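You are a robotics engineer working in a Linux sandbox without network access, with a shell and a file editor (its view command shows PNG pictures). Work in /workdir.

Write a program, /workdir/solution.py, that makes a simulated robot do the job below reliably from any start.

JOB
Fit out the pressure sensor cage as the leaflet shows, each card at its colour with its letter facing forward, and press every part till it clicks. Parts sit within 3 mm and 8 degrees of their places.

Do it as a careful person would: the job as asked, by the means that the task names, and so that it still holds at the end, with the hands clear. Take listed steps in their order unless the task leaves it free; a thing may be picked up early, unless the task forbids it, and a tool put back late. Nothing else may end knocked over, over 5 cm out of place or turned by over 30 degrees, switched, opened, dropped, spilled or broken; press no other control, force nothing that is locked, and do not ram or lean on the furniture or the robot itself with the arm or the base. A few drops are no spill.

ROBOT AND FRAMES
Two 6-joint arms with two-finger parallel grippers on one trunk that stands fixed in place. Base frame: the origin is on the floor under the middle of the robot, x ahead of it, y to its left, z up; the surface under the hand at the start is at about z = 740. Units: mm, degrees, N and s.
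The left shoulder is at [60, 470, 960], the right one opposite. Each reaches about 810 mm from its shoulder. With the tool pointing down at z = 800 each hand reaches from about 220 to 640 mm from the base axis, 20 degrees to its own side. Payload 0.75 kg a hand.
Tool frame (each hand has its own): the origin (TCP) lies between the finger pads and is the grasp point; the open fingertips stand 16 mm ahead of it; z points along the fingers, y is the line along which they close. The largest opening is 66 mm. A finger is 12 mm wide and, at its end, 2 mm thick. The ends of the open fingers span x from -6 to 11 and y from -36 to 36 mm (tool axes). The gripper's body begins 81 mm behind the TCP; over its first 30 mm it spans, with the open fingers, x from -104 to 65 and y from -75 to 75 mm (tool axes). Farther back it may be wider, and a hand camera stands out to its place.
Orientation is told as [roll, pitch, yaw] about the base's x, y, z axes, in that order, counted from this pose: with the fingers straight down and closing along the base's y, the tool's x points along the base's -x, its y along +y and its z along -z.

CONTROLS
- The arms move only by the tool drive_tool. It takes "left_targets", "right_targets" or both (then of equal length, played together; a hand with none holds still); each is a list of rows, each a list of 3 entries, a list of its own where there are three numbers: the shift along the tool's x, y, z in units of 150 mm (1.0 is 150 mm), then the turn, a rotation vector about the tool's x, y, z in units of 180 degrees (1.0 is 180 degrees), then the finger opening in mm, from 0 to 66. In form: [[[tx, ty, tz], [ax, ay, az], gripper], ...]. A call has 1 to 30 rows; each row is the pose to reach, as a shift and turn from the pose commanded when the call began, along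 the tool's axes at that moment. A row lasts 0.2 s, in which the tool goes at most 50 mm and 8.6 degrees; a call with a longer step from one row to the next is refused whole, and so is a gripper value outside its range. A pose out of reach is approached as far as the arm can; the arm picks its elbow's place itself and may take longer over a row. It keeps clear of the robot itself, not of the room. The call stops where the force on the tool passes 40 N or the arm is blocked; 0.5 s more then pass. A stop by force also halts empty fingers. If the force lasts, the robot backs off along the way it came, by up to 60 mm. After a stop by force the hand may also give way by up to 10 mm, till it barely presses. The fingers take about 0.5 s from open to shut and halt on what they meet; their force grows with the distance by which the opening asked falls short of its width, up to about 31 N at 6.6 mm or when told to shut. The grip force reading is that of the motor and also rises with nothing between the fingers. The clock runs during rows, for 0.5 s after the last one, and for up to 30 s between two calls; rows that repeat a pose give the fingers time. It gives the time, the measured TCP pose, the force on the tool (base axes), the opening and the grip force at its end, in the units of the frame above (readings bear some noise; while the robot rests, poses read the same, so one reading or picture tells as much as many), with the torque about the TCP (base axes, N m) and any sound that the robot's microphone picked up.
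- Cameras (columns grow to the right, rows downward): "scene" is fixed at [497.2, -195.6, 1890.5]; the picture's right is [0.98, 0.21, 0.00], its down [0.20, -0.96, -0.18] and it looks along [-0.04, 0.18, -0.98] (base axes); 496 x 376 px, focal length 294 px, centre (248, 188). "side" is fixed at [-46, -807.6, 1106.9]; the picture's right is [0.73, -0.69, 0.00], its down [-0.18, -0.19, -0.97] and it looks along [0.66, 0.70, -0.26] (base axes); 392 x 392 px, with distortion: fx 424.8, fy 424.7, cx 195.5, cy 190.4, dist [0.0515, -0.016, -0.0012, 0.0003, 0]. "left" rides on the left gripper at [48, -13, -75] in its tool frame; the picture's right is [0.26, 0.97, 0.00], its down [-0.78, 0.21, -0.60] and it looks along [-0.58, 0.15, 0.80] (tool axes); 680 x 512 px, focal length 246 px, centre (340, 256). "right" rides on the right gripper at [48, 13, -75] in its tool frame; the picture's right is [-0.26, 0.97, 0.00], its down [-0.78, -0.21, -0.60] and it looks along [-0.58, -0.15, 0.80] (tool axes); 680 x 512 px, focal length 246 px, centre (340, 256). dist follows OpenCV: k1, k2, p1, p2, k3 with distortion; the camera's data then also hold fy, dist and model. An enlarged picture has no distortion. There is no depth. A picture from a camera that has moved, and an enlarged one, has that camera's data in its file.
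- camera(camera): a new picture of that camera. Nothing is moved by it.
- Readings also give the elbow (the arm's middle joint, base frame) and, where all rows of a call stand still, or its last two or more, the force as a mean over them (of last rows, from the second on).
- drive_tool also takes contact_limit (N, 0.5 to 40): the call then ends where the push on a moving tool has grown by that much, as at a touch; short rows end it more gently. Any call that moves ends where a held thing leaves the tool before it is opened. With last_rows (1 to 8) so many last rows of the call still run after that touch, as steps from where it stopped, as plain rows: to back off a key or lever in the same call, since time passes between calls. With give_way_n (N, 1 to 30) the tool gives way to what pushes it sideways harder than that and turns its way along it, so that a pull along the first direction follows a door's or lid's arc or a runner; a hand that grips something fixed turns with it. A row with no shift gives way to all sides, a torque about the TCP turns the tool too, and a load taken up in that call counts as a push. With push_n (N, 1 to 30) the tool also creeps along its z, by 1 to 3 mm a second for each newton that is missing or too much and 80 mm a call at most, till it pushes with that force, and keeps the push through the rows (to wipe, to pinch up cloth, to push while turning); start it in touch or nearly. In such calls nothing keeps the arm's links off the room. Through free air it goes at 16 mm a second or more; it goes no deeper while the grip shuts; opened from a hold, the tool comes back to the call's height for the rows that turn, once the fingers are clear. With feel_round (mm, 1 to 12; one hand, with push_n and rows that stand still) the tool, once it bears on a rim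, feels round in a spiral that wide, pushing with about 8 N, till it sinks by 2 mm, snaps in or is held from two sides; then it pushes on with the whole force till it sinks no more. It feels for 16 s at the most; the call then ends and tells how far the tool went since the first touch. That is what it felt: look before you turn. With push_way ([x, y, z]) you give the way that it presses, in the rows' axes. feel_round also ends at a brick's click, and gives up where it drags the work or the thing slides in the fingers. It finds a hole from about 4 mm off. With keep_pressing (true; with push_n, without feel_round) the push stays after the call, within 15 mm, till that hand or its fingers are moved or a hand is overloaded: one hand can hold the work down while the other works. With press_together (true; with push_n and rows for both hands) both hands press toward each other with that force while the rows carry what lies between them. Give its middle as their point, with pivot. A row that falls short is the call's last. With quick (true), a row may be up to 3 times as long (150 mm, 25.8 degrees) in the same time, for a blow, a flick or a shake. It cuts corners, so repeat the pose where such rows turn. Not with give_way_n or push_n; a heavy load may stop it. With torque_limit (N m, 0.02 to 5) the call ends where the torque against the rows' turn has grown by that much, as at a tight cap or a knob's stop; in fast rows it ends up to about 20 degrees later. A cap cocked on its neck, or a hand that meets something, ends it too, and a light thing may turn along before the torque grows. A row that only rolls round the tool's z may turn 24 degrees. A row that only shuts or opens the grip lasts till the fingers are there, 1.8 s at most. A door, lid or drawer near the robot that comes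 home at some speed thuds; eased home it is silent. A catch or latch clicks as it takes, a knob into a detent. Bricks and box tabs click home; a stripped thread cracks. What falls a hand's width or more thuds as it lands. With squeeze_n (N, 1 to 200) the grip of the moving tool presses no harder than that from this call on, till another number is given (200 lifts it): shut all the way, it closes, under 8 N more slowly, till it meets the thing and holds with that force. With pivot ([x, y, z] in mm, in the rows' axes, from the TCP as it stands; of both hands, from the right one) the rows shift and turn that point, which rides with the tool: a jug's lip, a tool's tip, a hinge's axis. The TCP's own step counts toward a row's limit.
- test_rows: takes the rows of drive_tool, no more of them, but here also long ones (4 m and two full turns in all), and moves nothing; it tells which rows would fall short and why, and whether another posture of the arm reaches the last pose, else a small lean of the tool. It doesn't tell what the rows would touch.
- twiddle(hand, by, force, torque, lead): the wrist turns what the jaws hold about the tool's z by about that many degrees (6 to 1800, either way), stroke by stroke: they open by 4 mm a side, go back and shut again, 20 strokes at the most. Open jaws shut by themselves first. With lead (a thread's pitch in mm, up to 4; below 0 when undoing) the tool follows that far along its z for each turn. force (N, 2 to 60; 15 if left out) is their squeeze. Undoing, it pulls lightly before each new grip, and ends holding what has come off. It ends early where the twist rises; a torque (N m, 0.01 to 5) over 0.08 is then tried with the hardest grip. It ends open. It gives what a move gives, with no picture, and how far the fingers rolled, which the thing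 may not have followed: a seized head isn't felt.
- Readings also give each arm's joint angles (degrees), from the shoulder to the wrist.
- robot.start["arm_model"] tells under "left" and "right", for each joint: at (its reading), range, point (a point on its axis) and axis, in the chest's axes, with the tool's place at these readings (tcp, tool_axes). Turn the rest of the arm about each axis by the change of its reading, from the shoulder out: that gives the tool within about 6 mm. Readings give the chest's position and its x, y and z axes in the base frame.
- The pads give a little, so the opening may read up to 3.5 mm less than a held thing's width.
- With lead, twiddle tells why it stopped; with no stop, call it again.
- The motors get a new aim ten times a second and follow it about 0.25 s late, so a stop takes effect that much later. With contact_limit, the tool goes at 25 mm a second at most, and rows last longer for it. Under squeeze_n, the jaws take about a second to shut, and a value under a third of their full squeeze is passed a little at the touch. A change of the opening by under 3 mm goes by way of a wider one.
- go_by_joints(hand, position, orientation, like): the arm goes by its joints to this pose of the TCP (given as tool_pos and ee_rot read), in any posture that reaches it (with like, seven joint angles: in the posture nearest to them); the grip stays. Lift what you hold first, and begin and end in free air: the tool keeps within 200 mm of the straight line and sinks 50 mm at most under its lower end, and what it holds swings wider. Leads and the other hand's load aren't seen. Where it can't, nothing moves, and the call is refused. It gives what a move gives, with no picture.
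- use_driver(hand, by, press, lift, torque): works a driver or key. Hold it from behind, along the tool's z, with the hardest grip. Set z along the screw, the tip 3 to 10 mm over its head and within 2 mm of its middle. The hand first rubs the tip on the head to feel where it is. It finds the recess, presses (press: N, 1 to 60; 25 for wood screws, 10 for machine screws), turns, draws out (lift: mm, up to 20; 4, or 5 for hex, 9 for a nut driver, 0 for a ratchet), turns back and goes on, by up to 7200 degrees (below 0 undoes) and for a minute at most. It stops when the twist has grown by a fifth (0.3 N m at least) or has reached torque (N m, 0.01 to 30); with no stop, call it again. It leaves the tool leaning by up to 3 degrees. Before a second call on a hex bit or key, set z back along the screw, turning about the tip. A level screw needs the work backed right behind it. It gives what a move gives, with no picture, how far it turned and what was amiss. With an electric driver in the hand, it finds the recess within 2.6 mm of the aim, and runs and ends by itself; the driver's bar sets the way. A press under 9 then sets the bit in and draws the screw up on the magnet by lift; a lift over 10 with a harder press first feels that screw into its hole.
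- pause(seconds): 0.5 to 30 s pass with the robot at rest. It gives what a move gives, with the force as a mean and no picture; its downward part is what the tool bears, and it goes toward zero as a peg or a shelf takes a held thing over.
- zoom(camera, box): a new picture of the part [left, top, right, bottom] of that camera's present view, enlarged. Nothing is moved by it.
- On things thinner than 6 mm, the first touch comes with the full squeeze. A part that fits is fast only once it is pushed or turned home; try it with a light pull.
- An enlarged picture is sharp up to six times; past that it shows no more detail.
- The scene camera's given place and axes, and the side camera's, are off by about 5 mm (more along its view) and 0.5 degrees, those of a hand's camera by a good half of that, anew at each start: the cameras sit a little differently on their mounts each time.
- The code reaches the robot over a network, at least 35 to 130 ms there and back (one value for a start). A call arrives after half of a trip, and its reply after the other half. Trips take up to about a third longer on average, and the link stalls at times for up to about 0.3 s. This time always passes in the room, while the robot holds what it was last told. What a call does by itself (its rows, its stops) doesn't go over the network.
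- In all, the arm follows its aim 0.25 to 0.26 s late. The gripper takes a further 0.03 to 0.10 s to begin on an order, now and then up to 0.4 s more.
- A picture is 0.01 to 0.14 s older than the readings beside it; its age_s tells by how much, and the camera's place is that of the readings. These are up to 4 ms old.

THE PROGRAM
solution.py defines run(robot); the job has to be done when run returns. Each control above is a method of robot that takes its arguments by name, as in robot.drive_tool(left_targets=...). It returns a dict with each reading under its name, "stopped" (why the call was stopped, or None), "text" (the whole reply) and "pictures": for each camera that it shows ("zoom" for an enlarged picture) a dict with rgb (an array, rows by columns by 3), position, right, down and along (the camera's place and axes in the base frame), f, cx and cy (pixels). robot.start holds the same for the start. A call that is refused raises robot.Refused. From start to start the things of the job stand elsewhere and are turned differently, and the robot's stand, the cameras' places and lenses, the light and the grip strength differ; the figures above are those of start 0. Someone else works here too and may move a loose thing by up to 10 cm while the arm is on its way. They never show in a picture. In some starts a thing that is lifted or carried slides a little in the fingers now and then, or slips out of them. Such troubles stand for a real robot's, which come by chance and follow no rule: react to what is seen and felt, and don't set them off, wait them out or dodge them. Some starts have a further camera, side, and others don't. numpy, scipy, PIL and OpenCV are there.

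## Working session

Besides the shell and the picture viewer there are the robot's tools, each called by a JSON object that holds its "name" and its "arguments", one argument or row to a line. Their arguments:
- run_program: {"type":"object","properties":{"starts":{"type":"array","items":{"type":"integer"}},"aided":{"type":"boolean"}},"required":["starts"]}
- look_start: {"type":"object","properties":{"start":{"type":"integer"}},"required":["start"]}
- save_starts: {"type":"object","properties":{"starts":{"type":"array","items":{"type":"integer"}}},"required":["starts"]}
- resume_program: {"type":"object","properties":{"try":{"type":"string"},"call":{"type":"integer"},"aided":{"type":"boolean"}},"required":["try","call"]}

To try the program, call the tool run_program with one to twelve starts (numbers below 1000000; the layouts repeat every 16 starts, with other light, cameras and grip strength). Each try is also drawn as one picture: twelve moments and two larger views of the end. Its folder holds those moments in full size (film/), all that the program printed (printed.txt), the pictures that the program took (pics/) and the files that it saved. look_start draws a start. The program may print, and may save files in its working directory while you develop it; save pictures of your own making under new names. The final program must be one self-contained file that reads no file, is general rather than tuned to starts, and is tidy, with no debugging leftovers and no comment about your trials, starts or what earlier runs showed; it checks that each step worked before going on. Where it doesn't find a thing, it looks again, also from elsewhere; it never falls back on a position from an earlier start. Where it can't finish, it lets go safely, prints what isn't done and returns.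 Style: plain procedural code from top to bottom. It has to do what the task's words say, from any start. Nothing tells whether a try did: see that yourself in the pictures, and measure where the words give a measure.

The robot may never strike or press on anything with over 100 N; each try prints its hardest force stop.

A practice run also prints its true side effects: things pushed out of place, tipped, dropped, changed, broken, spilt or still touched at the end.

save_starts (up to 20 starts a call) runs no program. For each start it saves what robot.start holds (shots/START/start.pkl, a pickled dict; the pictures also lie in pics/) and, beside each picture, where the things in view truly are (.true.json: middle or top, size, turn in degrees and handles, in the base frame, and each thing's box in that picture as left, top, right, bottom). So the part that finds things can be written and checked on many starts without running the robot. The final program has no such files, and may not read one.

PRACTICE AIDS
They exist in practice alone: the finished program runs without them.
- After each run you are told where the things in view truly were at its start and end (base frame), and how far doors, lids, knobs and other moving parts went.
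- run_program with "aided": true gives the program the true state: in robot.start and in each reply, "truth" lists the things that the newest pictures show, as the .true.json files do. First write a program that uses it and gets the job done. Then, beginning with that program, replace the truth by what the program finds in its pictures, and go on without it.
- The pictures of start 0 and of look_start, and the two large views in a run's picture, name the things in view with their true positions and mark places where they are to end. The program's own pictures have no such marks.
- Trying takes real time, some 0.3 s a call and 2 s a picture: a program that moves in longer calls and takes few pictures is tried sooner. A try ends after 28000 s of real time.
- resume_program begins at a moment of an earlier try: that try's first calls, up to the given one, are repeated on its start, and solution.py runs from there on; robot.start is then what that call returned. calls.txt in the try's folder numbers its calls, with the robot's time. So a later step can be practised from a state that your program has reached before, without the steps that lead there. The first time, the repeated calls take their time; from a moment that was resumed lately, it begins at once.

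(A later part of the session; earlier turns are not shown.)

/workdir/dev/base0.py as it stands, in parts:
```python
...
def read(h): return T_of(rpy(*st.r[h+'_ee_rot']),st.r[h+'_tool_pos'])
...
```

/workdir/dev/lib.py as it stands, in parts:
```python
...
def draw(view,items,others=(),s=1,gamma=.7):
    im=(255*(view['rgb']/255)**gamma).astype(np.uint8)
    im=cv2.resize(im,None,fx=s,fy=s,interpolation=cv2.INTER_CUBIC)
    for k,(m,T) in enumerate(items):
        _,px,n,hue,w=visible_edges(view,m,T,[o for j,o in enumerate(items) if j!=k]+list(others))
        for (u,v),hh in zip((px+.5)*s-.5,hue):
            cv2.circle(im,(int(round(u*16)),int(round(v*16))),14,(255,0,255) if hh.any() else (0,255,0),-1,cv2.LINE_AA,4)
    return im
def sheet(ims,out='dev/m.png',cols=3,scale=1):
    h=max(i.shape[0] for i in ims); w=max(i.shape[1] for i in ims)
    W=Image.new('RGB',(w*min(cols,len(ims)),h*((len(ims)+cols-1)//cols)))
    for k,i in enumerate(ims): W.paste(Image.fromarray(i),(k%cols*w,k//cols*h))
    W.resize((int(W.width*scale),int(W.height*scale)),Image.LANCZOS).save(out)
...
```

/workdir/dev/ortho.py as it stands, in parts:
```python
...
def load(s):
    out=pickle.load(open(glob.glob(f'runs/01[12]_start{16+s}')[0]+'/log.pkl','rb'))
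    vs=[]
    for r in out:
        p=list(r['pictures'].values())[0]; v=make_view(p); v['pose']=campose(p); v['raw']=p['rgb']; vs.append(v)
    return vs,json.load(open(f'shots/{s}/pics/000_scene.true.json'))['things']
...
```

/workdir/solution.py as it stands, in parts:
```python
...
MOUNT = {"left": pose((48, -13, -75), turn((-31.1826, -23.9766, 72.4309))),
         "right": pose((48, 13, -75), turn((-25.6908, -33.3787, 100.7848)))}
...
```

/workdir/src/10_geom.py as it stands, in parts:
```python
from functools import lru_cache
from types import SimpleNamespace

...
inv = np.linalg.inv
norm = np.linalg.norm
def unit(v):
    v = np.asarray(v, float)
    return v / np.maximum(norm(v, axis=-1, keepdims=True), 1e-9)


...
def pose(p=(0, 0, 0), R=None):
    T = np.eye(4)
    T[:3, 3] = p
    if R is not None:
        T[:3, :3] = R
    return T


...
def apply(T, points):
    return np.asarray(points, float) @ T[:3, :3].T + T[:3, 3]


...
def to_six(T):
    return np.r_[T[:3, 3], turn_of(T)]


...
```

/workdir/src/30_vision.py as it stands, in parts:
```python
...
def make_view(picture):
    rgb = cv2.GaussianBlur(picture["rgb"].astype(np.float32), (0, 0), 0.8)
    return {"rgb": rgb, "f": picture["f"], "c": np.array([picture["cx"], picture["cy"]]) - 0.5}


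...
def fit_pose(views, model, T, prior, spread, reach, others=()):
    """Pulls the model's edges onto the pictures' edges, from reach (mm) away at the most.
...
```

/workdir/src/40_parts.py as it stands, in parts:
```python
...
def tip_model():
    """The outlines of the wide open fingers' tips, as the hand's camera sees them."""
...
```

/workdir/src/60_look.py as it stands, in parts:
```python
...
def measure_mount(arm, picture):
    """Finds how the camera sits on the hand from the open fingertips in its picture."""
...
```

```bash
cd /workdir && cat src/55_room.py src/60_look.py; cat dev/build.sh dev/logs.py dev/lib.py dev/ortho.py
```

```text
# ---------------------------------------------------------------- room for the hand

PLATFORM = platform_model()
SPAN = 596.0  # the farthest that the wrist is sent from the shoulder


@lru_cache(maxsize=None)
def hand_points(opening):
    """Points on the fingers, the gripper's body and its camera, in the tool frame."""
    points = []
    for back in np.r_[0:36:3.0, 36:98:7.0]:
        for x in np.linspace(-2.5 - 0.365 * min(back, 60), 9 + 0.22 * back, 4 + int(back / 12)):
            for y in (0.04 * back, min(2 + 0.445 * back, 28)):
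                points += [(x, side * (opening / 2 + y), 16 - back) for side in (-1, 1)]
    for xs, ys, zs in (((-104, -30), (-45, 45), (-111, -81)), ((-30, 65), (-75, 75), (-111, -81)),
                       ((30, 66), (-32, 32), (-81, -66))):
        for x in np.linspace(*xs, 7):
            points += [(x, y, z) for y in np.linspace(*ys, 9) for z in zs]
    return np.array(points)


def room_for(points, ignored=None):
    """The least distance of the points from the table and from the things, up to 30 mm."""
    least = min(30.0, points[:, 2].min() - TABLE)
    solids = [(t.model, t.pose) for t in bot.things if t.pose is not None and t is not ignored]
    for model, T in solids + [(PLATFORM, np.eye(4))]:
        local = apply(inv(T), points)
        near = local[np.all((local > model["bounds"][0] - least) & (local < model["bounds"][1] + least), 1)]
        least = min(least, distances(model, near).min()) if len(near) else least
    return least


def carried_points(arm):
    """The hand's points and those of what it holds."""
    if arm.held is None:
        return hand_points(round(max(arm.opening, sensed(arm, "gripper_width"))))
    return np.vstack([hand_points(round(float(sensed(arm, "gripper_width")))),
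                      apply(arm.hold, arm.held.model["corners"][::2])])


def span_of(arm, T):
    return norm(T[:3, 3] - arm.links[5] * T[:3, 2] - arm.shoulder)


def within_reach(arm, T):
    """Pulls the pose in toward the shoulder where the arm is too short for it."""
    wrist = T[:3, 3] - arm.links[5] * T[:3, 2] - arm.shoulder
    return pose(-unit(wrist) * max(0, norm(wrist) - SPAN)) @ T


def travel(arm, T, **options):
    """Goes to the pose by the lowest arch that keeps the hand and its load clear of everything."""
    points, now = carried_points(arm), tool_pose(arm)
    lowest = [apply(end, points)[:, 2].min() for end in (now, T)]
    for level in TABLE + np.array([0, 25, 45, 65, 90, 115, 140, 170, 210]):
        ends = [pose(Z * max(0, level - low)) @ end for end, low in zip((now, T), lowest)]
        ends = [within_reach(arm, end) if level > low else end for end, low in zip(ends, lowest)]
        q, goal = (joints_for(arm, end) for end in ends)
        count = 2 + int(norm(ends[0][:3, 3] - ends[1][:3, 3]) / 18 + np.abs(goal - q).max() / 8)
        way = (true_tool(arm, between(arm, q, goal, part)) for part in np.linspace(0, 1, count))
        if all(room_for(apply(place, points), arm.held) > 16 for place in way):
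            break
    return move(arm, *[end for end, low in zip(ends, lowest) if level > low], T, **options)


def park(arm):
    home = pose(arm.shoulder * (0, 1.1, 0) + (220, 0, 980), DOWN)
    if norm(tool_pose(arm)[:3, 3] - home[:3, 3]) > 40:
        travel(arm, home, rest=0)


# ---------------------------------------------------------------- looking with a hand

ERROR_SPREAD = np.r_[[2.0] * 6, [5] * 3, [0.5] * 3, [3] * 3, [1] * 3]
BEST_VIEW = unit((-0.27, 0, 0.96))  # from a hand's camera, just past the fingertips


def middle_of(thing, T=None):
    return apply(thing.pose if T is None else T, thing.model["bounds"].mean(0))


def zoom_on(camera, lens, points, margin):
    """An enlarged view of the points (base frame) and of margin mm round them."""
    seen = apply(inv(lens["pose"]), points)
    pixels = lens["size"] / 2 + lens["f"] * seen[:, :2] / np.maximum(seen[:, 2:], 20)
    border = margin * lens["f"] / max(np.median(seen[:, 2]), 20)
    low, high = np.clip([pixels.min(0) - border, pixels.max(0) + border], 0, lens["size"])
    half = lens["size"] * np.clip(np.max((high - low) / lens["size"]), 1 / 6, 1) / 2
    centre = np.clip((low + high) / 2, half, lens["size"] - half)
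    box = [int(round(edge)) for edge in np.r_[centre - half, centre + half]]
    reply = bot.robot.camera(camera=camera) if half[0] > 0.45 * lens["size"][0] else bot.robot.zoom(camera=camera, box=box)
    return {**make_view(reply["pictures"].get("zoom") or reply["pictures"][camera]), "pose": lens["pose"], "covers": []}


def hand_view(arm, points, margin):
    view = zoom_on(arm.name, {**LENS, "pose": tool_pose(arm) @ arm.mount}, points, margin)
    view["covers"] = [(finger_model(round(float(sensed(arm, "gripper_width")))), inv(arm.mount))]
    return view


def covers_of(view, thing, T):
    """What may hide the thing at T in the view, as models with their poses in the camera's frame."""
    size = norm(np.ptp(thing.model["bounds"], axis=0)) / 2
    near = [t for t in bot.things if t is not thing and t.pose is not None
            and distances(t.model, apply(inv(t.pose), [middle_of(thing, T)]))[0] < size + 110]
    return view["covers"] + [(t.model, inv(view["pose"]) @ t.pose) for t in near]


def spread_of(R, shifts, turns):
    """The covariance of a pose with these deviations along and about the axes that R takes it to."""
    both = np.kron(np.eye(2), R[:3, :3])
    return both.T @ np.diag(np.r_[shifts, turns] ** 2) @ both


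def fit_resting(views, thing, guesses, span, height=2.0, lean=0.7):
    """Finds a thing that rests like one of the guesses, up to span mm from it; gives the share seen and the pose."""
    camera = views[0]["pose"]
    covers = covers_of(views[0], thing, guesses[0])
    grain = np.clip(span / 25, 0.7, 2.5)
    found = search_pose(views[0], thing.model, [inv(camera) @ T for T in guesses], span, covers, grain)
    if not found:
        return 0.0, guesses[0], np.zeros((6, 6))
    T = camera @ found[0][1]
    ray = middle_of(thing, T) - camera[:3, 3]
    T = inv(camera) @ pose(ray * (middle_of(thing, guesses[0])[2] - middle_of(thing, T)[2]) / ray[2]) @ T
    spread = spread_of(guesses[0], (15, 15, height), (lean, lean, 10))
    T, information, share, count = fit_pose(views, thing.model, T, T, spread, 2.5 * grain + 1.5, covers)
    return share * min(1, count / 40), camera @ T, information


def turned(thing, T, yaws):
    """The pose turned about the upright through the thing's middle."""
    middle = middle_of(thing, T)
    return [flat_pose(*middle, yaw) @ pose(-middle) @ T for yaw in yaws]


def measure_mount(arm, picture):
    """Finds how the camera sits on the hand from the open fingertips in its picture."""
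    view, given = make_view(picture), inv(MOUNT[arm.name])
    spread = np.diag([1.5, 1.5, 2.5, 0.2, 0.2, 0.2]) ** 2
    T, _, share, _ = fit_pose([view], tip_model(), given, given, spread, 5)
    if share > 0.6:
        arm.mount = inv(T)
    return share > 0.6


def adjoint(T):
    """Takes a small shift and turn from the frame T to the frame that T is given in."""
    R = T[:3, :3]
    return np.block([[R, np.radians(np.cross(T[:3, 3], R.T).T)], [np.zeros((3, 3)), R]])


def add_sight(arm, thing, T, information):
    """Notes where a big flat thing stood in the hand's picture, and corrects the arm's error by all such notes."""
    seen = inv(tool_pose(arm)) @ T
    covariance = adjoint(seen) @ inv(information + 1e-5 * np.eye(6)) @ adjoint(seen).T + np.diag([0.6] * 3 + [0.15] * 3) ** 2
    arm.sights.append((read_joints(arm), seen, np.linalg.cholesky(inv(covariance)).T, thing.stay))
    stays = list({id(sight[3]): sight[3] for sight in arm.sights}.values())

    def residuals(x):
        places = {id(stay): place for stay, place in zip(stays, x[18:].reshape(-1, 3))}
        misses = [x[:18] / ERROR_SPREAD] + [(places[id(stay)] - stay.place) / stay.doubt for stay in stays]
        for q, seen, whiten, stay in arm.sights:
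            x0, y0, yaw = places[id(stay)]
            misses.append(whiten @ to_six(inv(true_tool(arm, q, x[:18])) @ flat_pose(x0, y0, TABLE, yaw) @ inv(seen)))
        return np.concatenate(misses)

    start = np.concatenate([arm.error] + [stay.place for stay in stays])
    arm.error = least_squares(residuals, start, loss="soft_l1", f_scale=2, x_scale="jac", max_nfev=6).x[:18]
    thing.pose = tool_pose(arm) @ seen


def new_stay(thing, doubt):
    """Begins a time in which the thing stands still, at a place known to within the doubt (mm)."""
    thing.stay = SimpleNamespace(place=np.r_[thing.pose[:2, 3], yaw_of(thing.pose)], doubt=doubt * np.array([1, 1, 0.15]))


def level(T):
    return flat_pose(*T[:2, 3], TABLE, yaw_of(T))


def sight_big(arm, thing):
    """Looks at the cage or a board from where the hand is and learns the arm's error from it."""
    sure = len(arm.sights) > 2
    view = hand_view(arm, apply(thing.pose, thing.model["corners"]), 20 if sure else 45)
    guesses = turned(thing, level(thing.pose), (0, -3, 3, -6, 6))
    share, T, information = fit_resting([view], thing, guesses, 25 if sure else 50, *((5, 1.5) if sure else (15, 4)))
    if share > 0.6:
        add_sight(arm, thing, T, information)
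    return share > 0.6


def tilted(heading, tilt, roll):
    """Tool axes: leaning by the tilt toward the heading, with the camera turned by the roll from behind."""
    return about(2, heading) @ about(1, -tilt) @ about(2, roll) @ DOWN


def heading_to(arm, point):
    return np.degrees(np.arctan2(*(point - arm.shoulder)[1::-1]))


def viewpoint(arm, point, distance, tilt, roll):
    """A tool pose whose camera has the point in good view, leaning more where the arm is too short."""
    for lean in range(tilt, 60, 5):
        R = tilted(heading_to(arm, point), lean, roll)
        T = pose(point - R @ (arm.mount[:3, 3] + distance * BEST_VIEW), R)
        if span_of(arm, T) < SPAN - 8:
            break
    return within_reach(arm, T)


def calibrate(arm, board):
    """Learns the arm's error by looking at its board and at the cage in several postures."""
    toward = np.sign(arm.shoulder[1])
    for thing, distance, tilt, roll in ((board, 370, 5, 0), (board, 330, 25, -60), (board, 330, 15, 75),
                                        (bot.cage, 300, 15, 110), (bot.cage, 270, 10, 45), (bot.cage, 300, 35, -20)):
        travel(arm, viewpoint(arm, thing.pose[:3, 3], distance, tilt, toward * roll))
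        sight_big(arm, thing)
    return len(arm.sights) >= 4
#!/bin/bash
# usage: dev/build.sh [extra files...]  -> solution.py = src/[0-8]* + extras (or src/9* if none)
cd /workdir
if [ $# -eq 0 ]; then cat src/[0-9]*.py > solution.py; else cat src/[0-8]*.py "$@" > solution.py; fi
python -m py_compile solution.py && wc -l solution.py

import pickle,time,os
np.set_printoptions(precision=2,suppress=True,linewidth=200)
def plog(*a): print(f"{bot.reading['time_s']:6.1f}",*a,file=open('log.txt','a'))
LOG=[]
_drive=drive
def drive(arm,aims,free=True,**kw):
    ok=_drive(arm,aims,free,**kw); q=read_joints(arm); r=bot.reading; h=arm.name
    LOG.append(dict(h=h,q=q,aim=arm.aim.copy(),F=sensed(arm,'wrist_force'),M=sensed(arm,'torque'),t=r['time_s'],free=free,J=jacobian(arm,q,tool_of(arm,q)[:3,3])))
    extra=[l for l in r['text'].split('\n') if not l.startswith(('left_','right_','chest','time_s','left joints','right joints'))]
    if VERBOSE or extra: plog('   ',h[0],len(aims),tool_pose(arm)[:3,3],'lag',arm.aim-q,'F',sensed(arm,'wrist_force'),sensed(arm,'torque'),'w',sensed(arm,'gripper_width'),sensed(arm,'finger_force'),*extra)
    return ok
VERBOSE=True
def truth(name,k=0,r=None): return [t for t in (r or bot.reading)['truth'] if t['name'].startswith(name)][k]
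import glob,json,pickle,os,sys,time
_here=os.path.dirname(os.path.abspath(__file__))
for _f in sorted(glob.glob(_here+'/../src/[0-8]*.py')): exec(compile(open(_f).read(),_f,'exec'))
from PIL import Image
np.set_printoptions(precision=2,suppress=True,linewidth=170)
def loadpic(f):
    d=json.load(open(f[:-4]+'.json')); d={k:(np.array(v) if isinstance(v,list) else v) for k,v in d.items()}
    d['rgb']=np.array(Image.open(f).convert('RGB')); return d
def campose(p):
    R=Rotation.from_matrix(np.stack([p['right'],p['down'],p['along']],1)).as_matrix(); return pose(p['position'],R)
def rpy(r): return Rotation.from_euler('xyz',r,degrees=True).as_matrix()@DOWN
def draw(view,items,others=(),s=1,gamma=.7):
    im=(255*(view['rgb']/255)**gamma).astype(np.uint8)
    im=cv2.resize(im,None,fx=s,fy=s,interpolation=cv2.INTER_CUBIC)
    for k,(m,T) in enumerate(items):
        _,px,n,hue,w=visible_edges(view,m,T,[o for j,o in enumerate(items) if j!=k]+list(others))
        for (u,v),hh in zip((px+.5)*s-.5,hue):
            cv2.circle(im,(int(round(u*16)),int(round(v*16))),14,(255,0,255) if hh.any() else (0,255,0),-1,cv2.LINE_AA,4)
    return im
def sheet(ims,out='dev/m.png',cols=3,scale=1):
    h=max(i.shape[0] for i in ims); w=max(i.shape[1] for i in ims)
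    W=Image.new('RGB',(w*min(cols,len(ims)),h*((len(ims)+cols-1)//cols)))
    for k,i in enumerate(ims): W.paste(Image.fromarray(i),(k%cols*w,k//cols*h))
    W.resize((int(W.width*scale),int(W.height*scale)),Image.LANCZOS).save(out)
def shots(run):
    out=[]
    for tag,r,p,c in pickle.load(open(f'{run}/log.pkl','rb')):
        if 'left_tool_pos' in r: last=r
        if tag=='cam': hand=list(p)[0]
        if p: out.append(dict(file=f"{run}/pics/{r['files'][0]}",hand=hand,kind=list(p)[0],r=last,cmd=c[hand] if hand in c else None,truth=r.get('truth')))
    return out
import sys; sys.path.insert(0,'dev')
from lib import *
def load(s):
    out=pickle.load(open(glob.glob(f'runs/01[12]_start{16+s}')[0]+'/log.pkl','rb'))
    vs=[]
    for r in out:
        p=list(r['pictures'].values())[0]; v=make_view(p); v['pose']=campose(p); v['raw']=p['rgb']; vs.append(v)
    return vs,json.load(open(f'shots/{s}/pics/000_scene.true.json'))['things']
def ortho(vs,P):
    best=np.full(P.shape[:2],-1e9); im=np.zeros(P.shape,np.uint8)
    for v in vs[1:]:
        px=project(v,apply(inv(v['pose']),P)).astype(np.float32); m=np.minimum(px,[495,375]-px).min(2)
        w=cv2.remap(v['raw'],px,None,cv2.INTER_CUBIC); k=(m>best)&(m>0); im[k]=w[k]; best=np.maximum(best,m)
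    return im
if __name__=='__main__':
    ims=[]
    for s in (2,4,6,8,9,13):
        vs,t=load(s); x,y=np.mgrid[880:230:-1.3,640:-640:-1.3]; ims.append(ortho(vs,np.dstack([x,y,0*x+748]))); print(s,[round(v['f']/vs[0]['f'],1) for v in vs])
    sheet(ims,cols=2)
    ims=[]
    for s in (0,3,8,14):
        vs,t=load(s); b=[k for k in t if k['name']=='parts board' and k['centre'][1]<0][0]; B=flat_pose(*b['centre'][:2],748,b['yaw']+90)
        x,y=np.mgrid[150:-150:-.6,150:-150:-.6]; ims.append(ortho(vs,apply(B,np.dstack([x,y,0*x]))))
    for s in (7,9,13,10):
        vs,t=load(s); b=[k for k in t if k['name'].startswith('blue')][0]; B=flat_pose(*b['centre'][:2],748,b['yaw']+90)@pose((-10,0,0))
        x,y=np.mgrid[150:-150:-.6,150:-150:-.6]; ims.append(ortho(vs,apply(B,np.dstack([x,y,0*x]))))
    sheet(ims,'dev/m2.png',cols=4)
```

```bash
cd /workdir && cat dev/exp4.py; cat shots/0/pics/000_scene.true.json | python -c "
import json,sys
d=json.load(sys.stdin)
for t in d['things']: print({k:v for k,v in t.items() if k not in ('box',)})
"; ls shots/0/pics; python dev/ortho.py
```

```text
def run(robot):
    bot.robot=robot; bot.reading=robot.start
    for h,s in(('left',1),('right',-1)):
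        arm=new_arm(h,robot.start); move(arm,pose((220,520*s,980),DOWN),free=False)
    p=robot.camera(camera='scene'); out=[p]; p=p['pictures']['scene']
    C=inv(pose(p['position'],np.array([p['right'],p['down'],p['along']]).T)); v=make_view(p)
    for x in (410,690):
        for y in (-450,-150,150,450):
            px=project(v,apply(C,[(x+a,y+b,750) for a in(-150,150) for b in(-160,160)]))+.5
            lo,hi=px.min(0),px.max(0); size=np.array([496,376]); half=size*((hi-lo)/size).max()/2; c=np.clip((lo+hi)/2,half,size-half)
            out.append(robot.zoom(camera='scene',box=[int(round(a)) for a in np.r_[c-half,c+half]]))
    pickle.dump(out,open('log.pkl','wb'))
{'name': 'sensor cage', 'centre': [584.0, 54.0, 766.0], 'size': [280.0, 113.0, 52.0], 'yaw': -94.0, 'tilt': 0, 'foot_top_z': [740.0, 792.0]}
{'name': 'red sensor card', 'centre': [589.0, 413.0, 785.0], 'size': [18.0, 68.0, 74.0], 'yaw': -90.0, 'tilt': 0, 'foot_top_z': [748.0, 822.0]}
{'name': 'yellow sensor card', 'centre': [590.0, 313.0, 785.0], 'size': [18.0, 68.0, 74.0], 'yaw': -90.0, 'tilt': 0, 'foot_top_z': [748.0, 822.0]}
{'name': 'green sensor card', 'centre': [589.0, 463.0, 785.0], 'size': [18.0, 68.0, 74.0], 'yaw': -90.0, 'tilt': 0, 'foot_top_z': [748.0, 822.0]}
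{'name': 'blue sensor card', 'centre': [590.0, 363.0, 785.0], 'size': [18.0, 68.0, 74.0], 'yaw': -90.0, 'tilt': 0, 'foot_top_z': [748.0, 822.0]}
{'name': 'black controller card', 'centre': [590.0, 261.0, 781.0], 'size': [26.0, 68.0, 66.0], 'yaw': -90.0, 'tilt': 0, 'foot_top_z': [748.0, 814.0]}
{'name': 'lock bar', 'centre': [570.0, -440.0, 757.0], 'size': [208.0, 14.0, 34.0], 'yaw': -12.0, 'tilt': 0, 'foot_top_z': [740.0, 774.0]}
{'name': 'line filter', 'centre': [401.0, -106.0, 757.0], 'size': [21.0, 21.0, 34.0], 'yaw': 124.0, 'tilt': 0, 'foot_top_z': [740.0, 774.0]}
{'name': 'line filter', 'centre': [637.0, -343.0, 765.0], 'size': [21.0, 21.0, 34.0], 'yaw': 154.0, 'tilt': 0, 'foot_top_z': [748.0, 782.0]}
{'name': 'line filter', 'centre': [475.0, -286.0, 765.0], 'size': [21.0, 21.0, 34.0], 'yaw': -78.0, 'tilt': 0, 'foot_top_z': [748.0, 782.0]}
{'name': 'line filter', 'centre': [486.0, -244.0, 765.0], 'size': [21.0, 21.0, 34.0], 'yaw': -40.0, 'tilt': 0, 'foot_top_z': [748.0, 782.0]}
{'name': 'terminal block', 'centre': [396.0, -316.0, 758.0], 'size': [16.0, 32.0, 36.0], 'yaw': -170.0, 'tilt': 0, 'foot_top_z': [740.0, 776.0]}
{'name': 'fuse carrier', 'centre': [414.0, -57.0, 757.0], 'size': [19.0, 19.0, 34.0], 'yaw': -111.0, 'tilt': 0, 'foot_top_z': [740.0, 774.0]}
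{'name': 'parts board', 'centre': [578.0, -250.0, 753.0], 'size': [260.0, 240.0, 26.0], 'yaw': -90.0, 'tilt': 0, 'foot_top_z': [740.0, 766.0]}
{'name': 'parts board', 'centre': [580.0, 363.0, 750.0], 'size': [260.0, 240.0, 20.0], 'yaw': -90.0, 'tilt': 0, 'foot_top_z': [740.0, 760.0]}
000_left.json
000_left.png
000_left.true.json
000_right.json
000_right.png
000_right.true.json
000_scene.json
000_scene.png
000_scene.true.json
000_side.json
000_side.png
000_side.true.json
2 [1.0, 3.0, 2.9, 2.9, 2.8, 2.9, 2.8, 2.7, 2.6]
4 [1.0, 3.3, 3.4, 3.4, 3.4, 3.2, 3.2, 3.3, 3.3]
6 [1.0, 2.9, 2.9, 3.0, 3.0, 3.2, 3.3, 3.3, 3.4]
8 [1.0, 3.1, 2.9, 2.8, 2.6, 2.9, 2.7, 2.6, 2.4]
9 [1.0, 2.9, 2.6, 2.4, 2.2, 3.1, 2.9, 2.6, 2.4]
13 [1.0, 2.8, 2.7, 2.6, 2.6, 3.2, 3.1, 3.1, 3.0]
```

View /workdir/dev/m.png

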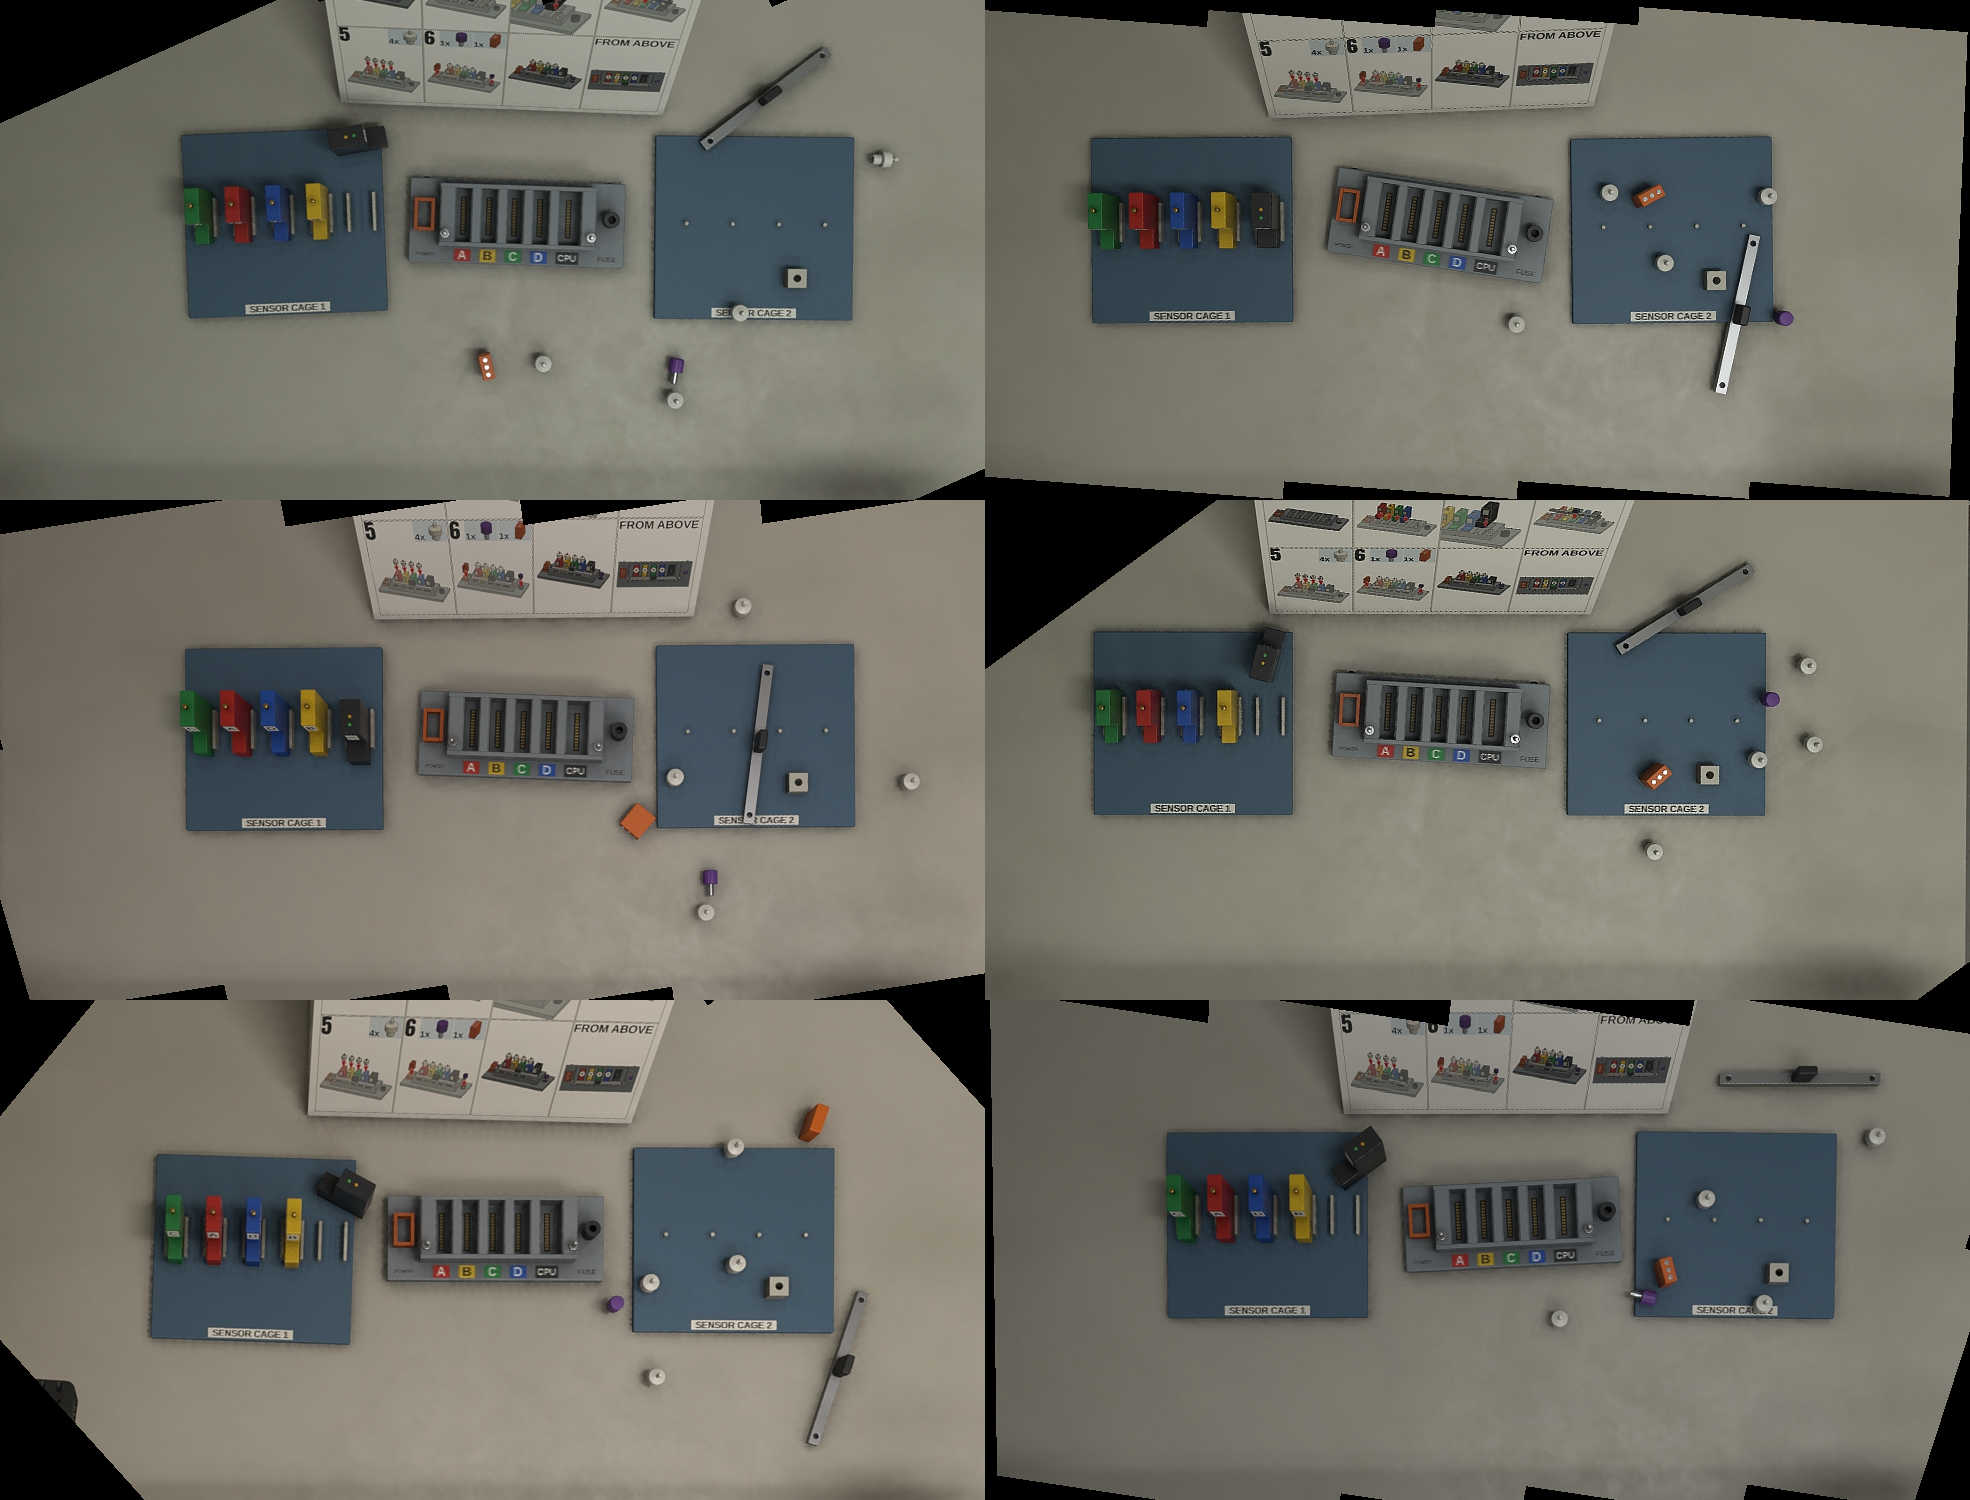

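View /workdir/start0/pics/000_side.png

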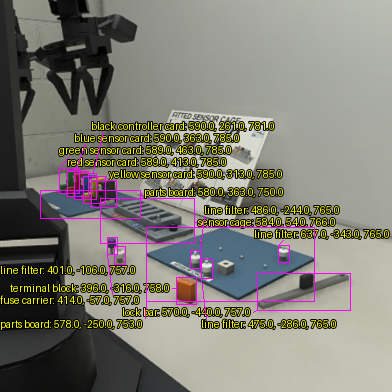

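```bash
cd /workdir && python - <<'E'
import re
s=open('src/60_look.py').read()
old=s[s.index("    T, _, share, _ = fit_pose([view], tip_model()"):s.index("def adjoint")]
new='''    fits = [fit_pose([view], tip_model(), pose(depth * Z) @ given, given, spread, 4) for depth in (0, -3, 3, -6, 6)]
    T, _, share, _ = max(fits, key=lambda fit: fit[2])
    if share > 0.8:
        arm.mount = inv(T)
    return share > 0.8


'''
open('src/60_look.py','w').write(s.replace(old,new))
E
cat > /tmp/t.py <<'E'
import sys; sys.path.insert(0,'dev')
from lib import *
st=pickle.load(open('shots/0/start.pkl','rb'))
print(st['arm_model']['left']['range'], st['arm_model']['left']['at'])
old=pickle.load(open('dev/mounts.pkl','rb'))
for s in range(16):
    st=pickle.load(open(f'shots/{s}/start.pkl','rb')); o=[]
    for h in('left','right'):
        arm=SimpleNamespace(name=h,mount=MOUNT[h]); ok=measure_mount(arm,st['pictures'][h]); o+=[ok,arm.mount[:3,3]-MOUNT[h][:3,3]]
    print(s,*o)
E
python /tmp/t.py; grep -h -i -E "stopped|sound|heard" runs/*/log.txt runs/*/printed.txt | sed 's/.*w [0-9.]* [0-9.]*//' | cut -c1-220 | sort | uniq -c | sort -rn | head -12
```

```text
[[-175.0, 175.0], [-104.0, 70.0], [0.0, 0.0], [2.0, 178.0], [-175.0, 175.0], [-105.0, 126.0], [-175.0, 175.0]] [50.83, 10.97, 0.0, 81.94, 0.08, 88.41, 50.6]
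0 True [-0.05  0.95  0.66] True [-0.83  0.27 -0.1 ]
1 True [-1.71  1.37 -0.71] True [-0.2   1.26  0.2 ]
2 True [-0.11  2.39  2.25] True [-2.22  0.31 -0.43]
3 True [-2.32 -2.36  2.95] True [-2.62 -2.22  1.98]
4 True [ 0.71 -2.03 -1.24] True [-1.52 -3.19  0.47]
5 True [-0.12  1.46  1.96] True [ 1.24 -3.44 -2.72]
6 True [0.24 0.43 1.3 ] True [-1.12 -1.02  2.58]
7 True [-0.55 -1.93 -3.18] True [ 0.81 -1.86  3.29]
8 True [-0.72  0.4   3.36] True [1.47 0.59 0.4 ]
9 False [0. 0. 0.] True [ 2.87 -1.62  1.73]
10 True [ 1.62 -1.33 -1.41] True [-1.65 -2.66 -2.12]
11 True [-1.03  1.15 -2.22] True [ 0.24 -2.35 -1.46]
12 True [ 3.28 -0.27  2.27] True [-1.16 -3.47  1.12]
13 True [ 1.48 -1.01 -3.66] True [ 1.36  0.4  -3.01]
14 True [ 1.74 -1.12 -0.7 ] True [ 0.3   3.09 -0.78]
15 False [0. 0. 0.] True [-1.08 -0.42 -0.93]
      4 (left hand): the force on the tool changed by as much as was asked; the commanded pose now lies on the row's line, as far along as the tool got
      1 {'stopped': None, 'text': 'time_s: 0.0\nleft_tool_pos: [319.1, 151.4, 1028.1]\nleft_ee_rot: [1.0, 0.9, -0.2]\nleft_wrist_force: [0.1, -0.1, -0.7]\nleft_torque: [0.02, -0.05, -0.04]\nleft_gripper_width: 66.3\nleft_finger_
      1 taken ['stopped', 'text', 'taken', 'truth', 'pictures']
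```

```bash
cd /workdir && cat > /tmp/t.py <<'E'
import sys; sys.path.insert(0,'dev')
from lib import *
old=pickle.load(open('dev/mounts.pkl','rb')); print(type(old), len(old), list(old)[:2] if not isinstance(old,dict) else list(old.items())[:1])
for s in (9,15,0,7):
    st=pickle.load(open(f'shots/{s}/start.pkl','rb')); h='left'
    view, given = make_view(st['pictures'][h]), inv(MOUNT[h]); print(s,st['left_gripper_width'],view['f'],view['c'])
    spread = np.diag([1.5, 1.5, 2.5, 0.2, 0.2, 0.2]) ** 2
    for d in (0,-3,3,-6,6):
        T,_,sh,n=fit_pose([view], tip_model(), pose(d * Z) @ given, given, spread, 4); print(d,round(sh,2),n,to_six(inv(given)@T))
E
python /tmp/t.py
```

```text
<class 'dict'> 32 [((0, 'left'), array([[  0.26,  -0.78,  -0.58,  47.93],
       [  0.97,   0.2 ,   0.15, -12.17],
       [ -0.  ,  -0.6 ,   0.8 , -74.29],
       [  0.  ,   0.  ,   0.  ,   1.  ]]))]
9 65.9 246.3 [339.5 255.5]
0 0.73 64 [-0.53 -0.13 -0.77  0.02 -0.03 -0.01]
-3 0.73 64 [-0.53 -0.13 -0.77  0.02 -0.03 -0.01]
3 0.73 64 [-0.53 -0.13 -0.77  0.02 -0.03 -0.01]
-6 0.73 64 [-0.52 -0.14 -0.79  0.02 -0.03 -0.01]
6 0.73 64 [-0.54 -0.13 -0.75  0.02 -0.03 -0.01]
15 66.0 246.3 [339.5 255.5]
0 0.72 64 [-1.63  0.14 -2.27  0.05 -0.03 -0.03]
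-3 0.73 64 [-1.64  0.14 -2.23  0.05 -0.03 -0.02]
3 0.73 64 [-1.64  0.14 -2.27  0.05 -0.03 -0.03]
-6 0.73 64 [-1.63  0.15 -2.19  0.04 -0.03 -0.01]
6 0.73 64 [-1.63  0.14 -2.27  0.05 -0.03 -0.03]
0 66.3 246.3 [339.5 255.5]
0 0.97 64 [ 0.05 -0.96 -0.66  0.02 -0.   -0.02]
-3 0.98 64 [ 0.05 -0.96 -0.65  0.02 -0.   -0.02]
3 0.97 64 [ 0.05 -0.96 -0.66  0.02 -0.   -0.02]
-6 0.98 64 [ 0.05 -0.96 -0.65  0.02 -0.   -0.02]
6 0.98 64 [ 0.05 -0.96 -0.65  0.02 -0.   -0.02]
7 66.0 246.3 [339.5 255.5]
0 1.0 64 [ 0.56  1.89  3.19  0.03  0.   -0.01]
-3 1.0 64 [ 0.56  1.89  3.19  0.03  0.   -0.01]
3 1.0 64 [ 0.56  1.89  3.19  0.03  0.   -0.01]
-6 1.0 64 [ 0.56  1.89  3.2   0.03  0.   -0.01]
6 1.0 64 [ 0.56  1.89  3.19  0.03  0.   -0.01]
```

```bash
cd /workdir && cat > /tmp/t.py <<'E'
import sys; sys.path.insert(0,'dev')
from lib import *
old=pickle.load(open('dev/mounts.pkl','rb'))
ims=[]
for s in (9,15):
    st=pickle.load(open(f'shots/{s}/start.pkl','rb')); h='left'
    view, given = make_view(st['pictures'][h]), inv(MOUNT[h]); print(to_six(MOUNT[h]@inv(old[s,h])))
    spread = np.diag([1.5, 1.5, 2.5, 0.2, 0.2, 0.2]) ** 2
    for reach in (4,2.5,1.5):
      for d in (0,-3,3,-6,6):
        T,_,sh,n=fit_pose([view], tip_model(), given@pose(d * Z), given, spread, reach); print(reach,d,round(sh,2),n,to_six(inv(given)@T))
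    T,_,sh,n=fit_pose([view], tip_model(), given, given, spread, 4)
    for t in (T,inv(old[s,h])): ims.append(draw(view,[(tip_model(),t)],s=2)[400:1000,200:1300])
sheet(ims,cols=2,scale=.7)
E
python /tmp/t.py
```

```text
[-3.13  2.47  5.08 -0.02 -0.02 -0.01]
4 0 0.73 64 [-0.53 -0.13 -0.77  0.02 -0.03 -0.01]
4 -3 0.73 64 [-0.54 -0.13 -0.74  0.02 -0.03 -0.01]
4 3 0.73 64 [-0.53 -0.13 -0.77  0.02 -0.03 -0.01]
4 -6 0.73 64 [-0.55 -0.12 -0.72  0.02 -0.02 -0.01]
4 6 0.73 64 [-0.54 -0.13 -0.74  0.02 -0.03 -0.01]
2.5 0 0.73 64 [-0.56 -0.12 -0.71  0.02 -0.02 -0.01]
2.5 -3 0.73 64 [-0.55 -0.12 -0.72  0.02 -0.02 -0.01]
2.5 3 0.73 64 [-0.57 -0.12 -0.69  0.02 -0.02 -0.01]
2.5 -6 0.73 64 [-0.55 -0.12 -0.72  0.02 -0.02 -0.01]
2.5 6 0.73 64 [-0.59 -0.11 -0.65  0.02 -0.02 -0.01]
1.5 0 0.73 64 [-0.59 -0.11 -0.65  0.02 -0.02 -0.01]
1.5 -3 0.73 64 [-0.57 -0.11 -0.68  0.02 -0.02 -0.01]
1.5 3 0.73 64 [-0.59 -0.11 -0.64  0.02 -0.02 -0.  ]
1.5 -6 0.73 64 [-0.57 -0.11 -0.68  0.02 -0.02 -0.01]
1.5 6 0.73 64 [-0.64 -0.09 -0.63  0.02 -0.01 -0.01]
[-4.18  2.6   3.01  0.09 -0.08 -0.11]
4 0 0.72 64 [-1.63  0.14 -2.27  0.05 -0.03 -0.03]
4 -3 0.73 64 [-1.64  0.14 -2.26  0.05 -0.03 -0.02]
4 3 0.72 64 [-1.61  0.13 -2.25  0.04 -0.03 -0.01]
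4 -6 0.73 64 [-1.64  0.14 -2.26  0.05 -0.03 -0.03]
4 6 0.73 64 [-1.64  0.14 -2.25  0.05 -0.03 -0.03]
2.5 0 0.73 64 [-1.62  0.15 -2.16  0.04 -0.03  0.  ]
2.5 -3 0.73 64 [-1.64  0.14 -2.27  0.05 -0.03 -0.03]
2.5 3 0.73 64 [-1.63  0.15 -2.22  0.04 -0.03 -0.01]
2.5 -6 0.73 64 [-1.64  0.14 -2.25  0.05 -0.03 -0.02]
2.5 6 0.49 64 [-0.69  0.33  2.12  0.01  0.01  0.01]
1.5 0 0.56 64 [-1.79  0.29 -1.48  0.02  0.01  0.01]
1.5 -3 0.73 64 [-1.63  0.15 -2.21  0.04 -0.03 -0.01]
1.5 3 0.49 64 [-0.7   0.33  2.13  0.01  0.01  0.01]
1.5 -6 0.73 64 [-1.64  0.14 -2.27  0.05 -0.03 -0.03]
1.5 6 0.5 64 [-0.68  0.33  2.14  0.01  0.01  0.01]
```

View /workdir/dev/m.png

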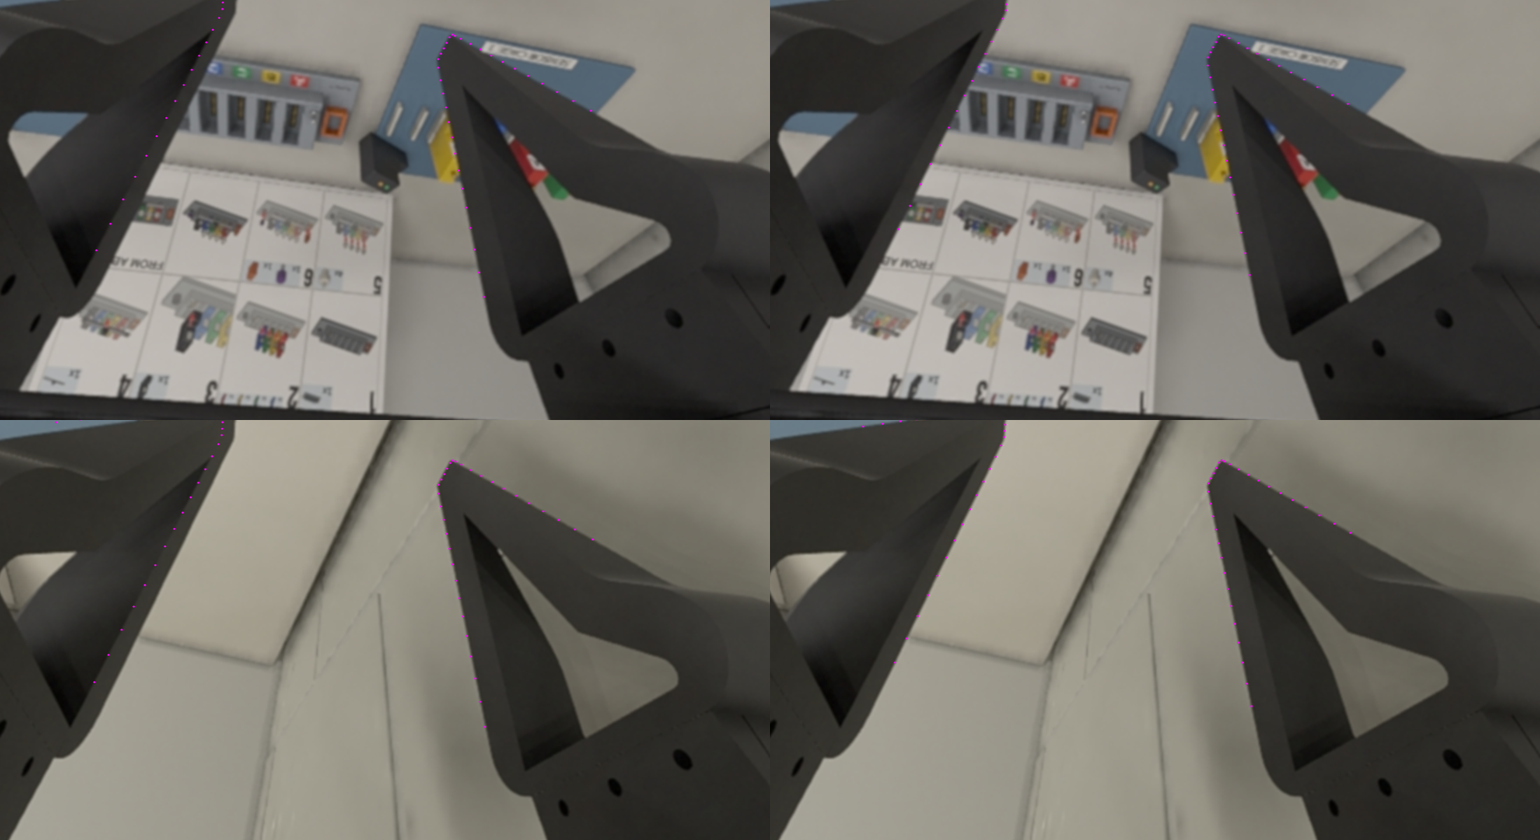

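```bash
cd /workdir && python - <<'E'
s=open('src/60_look.py').read()
old=s[s.index("    fits = [fit_pose([view], tip_model()"):s.index("    T, _, share, _ = max(fits")]
new='''    rays = unit(apply(given, [(4, 33, 15), (4, -33, 15)]))
    fits = [fit_pose([view], tip_model(), pose(d * ray) @ given, given, spread, 3) for d in (-6, 0, 6) for ray in rays]
'''
open('src/60_look.py','w').write(s.replace(old,new))
E
cat > /tmp/t.py <<'E'
import sys; sys.path.insert(0,'dev')
from lib import *
old=pickle.load(open('dev/mounts.pkl','rb'))
for s in range(16):
    st=pickle.load(open(f'shots/{s}/start.pkl','rb')); o=[]
    for h in('left','right'):
        arm=SimpleNamespace(name=h,mount=MOUNT[h]); ok=measure_mount(arm,st['pictures'][h]); o+=[ok,round(norm(arm.mount[:3,3]-old[s,h][:3,3]),1)]
    print(s,*o,end=' | ')
E
python /tmp/t.py
```

```text
0 True 0.1 True 0.1 | 1 True 0.3 True 0.5 | 2 True 0.6 True 0.6 | 3 True 0.1 True 0.5 | 4 True 0.2 True 0.3 | 5 True 0.3 True 0.2 | 6 True 0.3 True 0.4 | 7 True 0.3 True 0.2 | 8 True 0.4 True 0.4 | 9 True 0.4 True 0.2 | 10 True 0.4 True 0.5 | 11 True 0.5 True 0.8 | 12 True 0.4 True 0.4 | 13 True 0.3 True 0.3 | 14 True 0.2 True 0.2 | 15 False 5.7 True 0.5 | 
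```

```bash
cd /workdir && python - <<'E'
s=open('src/60_look.py').read()
old=s[s.index("    rays = unit(apply(given"):s.index("    T, _, share, _ = max(fits")]
new='''    starts = [given @ pose(d) for d in product((-3, 0, 3), (-3, 0, 3), (-4, 0, 4))]
    fits = [fit_pose([view], tip_model(), T, given, spread, 2.5) for T in starts]
'''
open('src/60_look.py','w').write(s.replace(old,new))
s=open('src/10_geom.py').read()
s=s.replace("from types import","from itertools import product\nfrom types import")
open('src/10_geom.py','w').write(s)
E
time python /tmp/t.py
```

```text
0 True 0.1 True 0.1 | 1 True 0.3 True 0.5 | 2 True 0.7 True 0.6 | 3 True 0.1 True 0.6 | 4 True 0.2 True 0.3 | 5 True 0.3 True 0.2 | 6 True 0.2 True 0.4 | 7 True 0.3 True 0.1 | 8 True 0.4 True 0.4 | 9 True 0.4 True 0.2 | 10 True 0.4 True 0.5 | 11 True 0.5 True 0.8 | 12 True 0.4 True 0.5 | 13 True 0.3 True 0.3 | 14 True 0.4 True 0.2 | 15 True 0.4 True 0.5 | 
real	0m6.039s
user	0m6.076s
sys	0m0.104s
```

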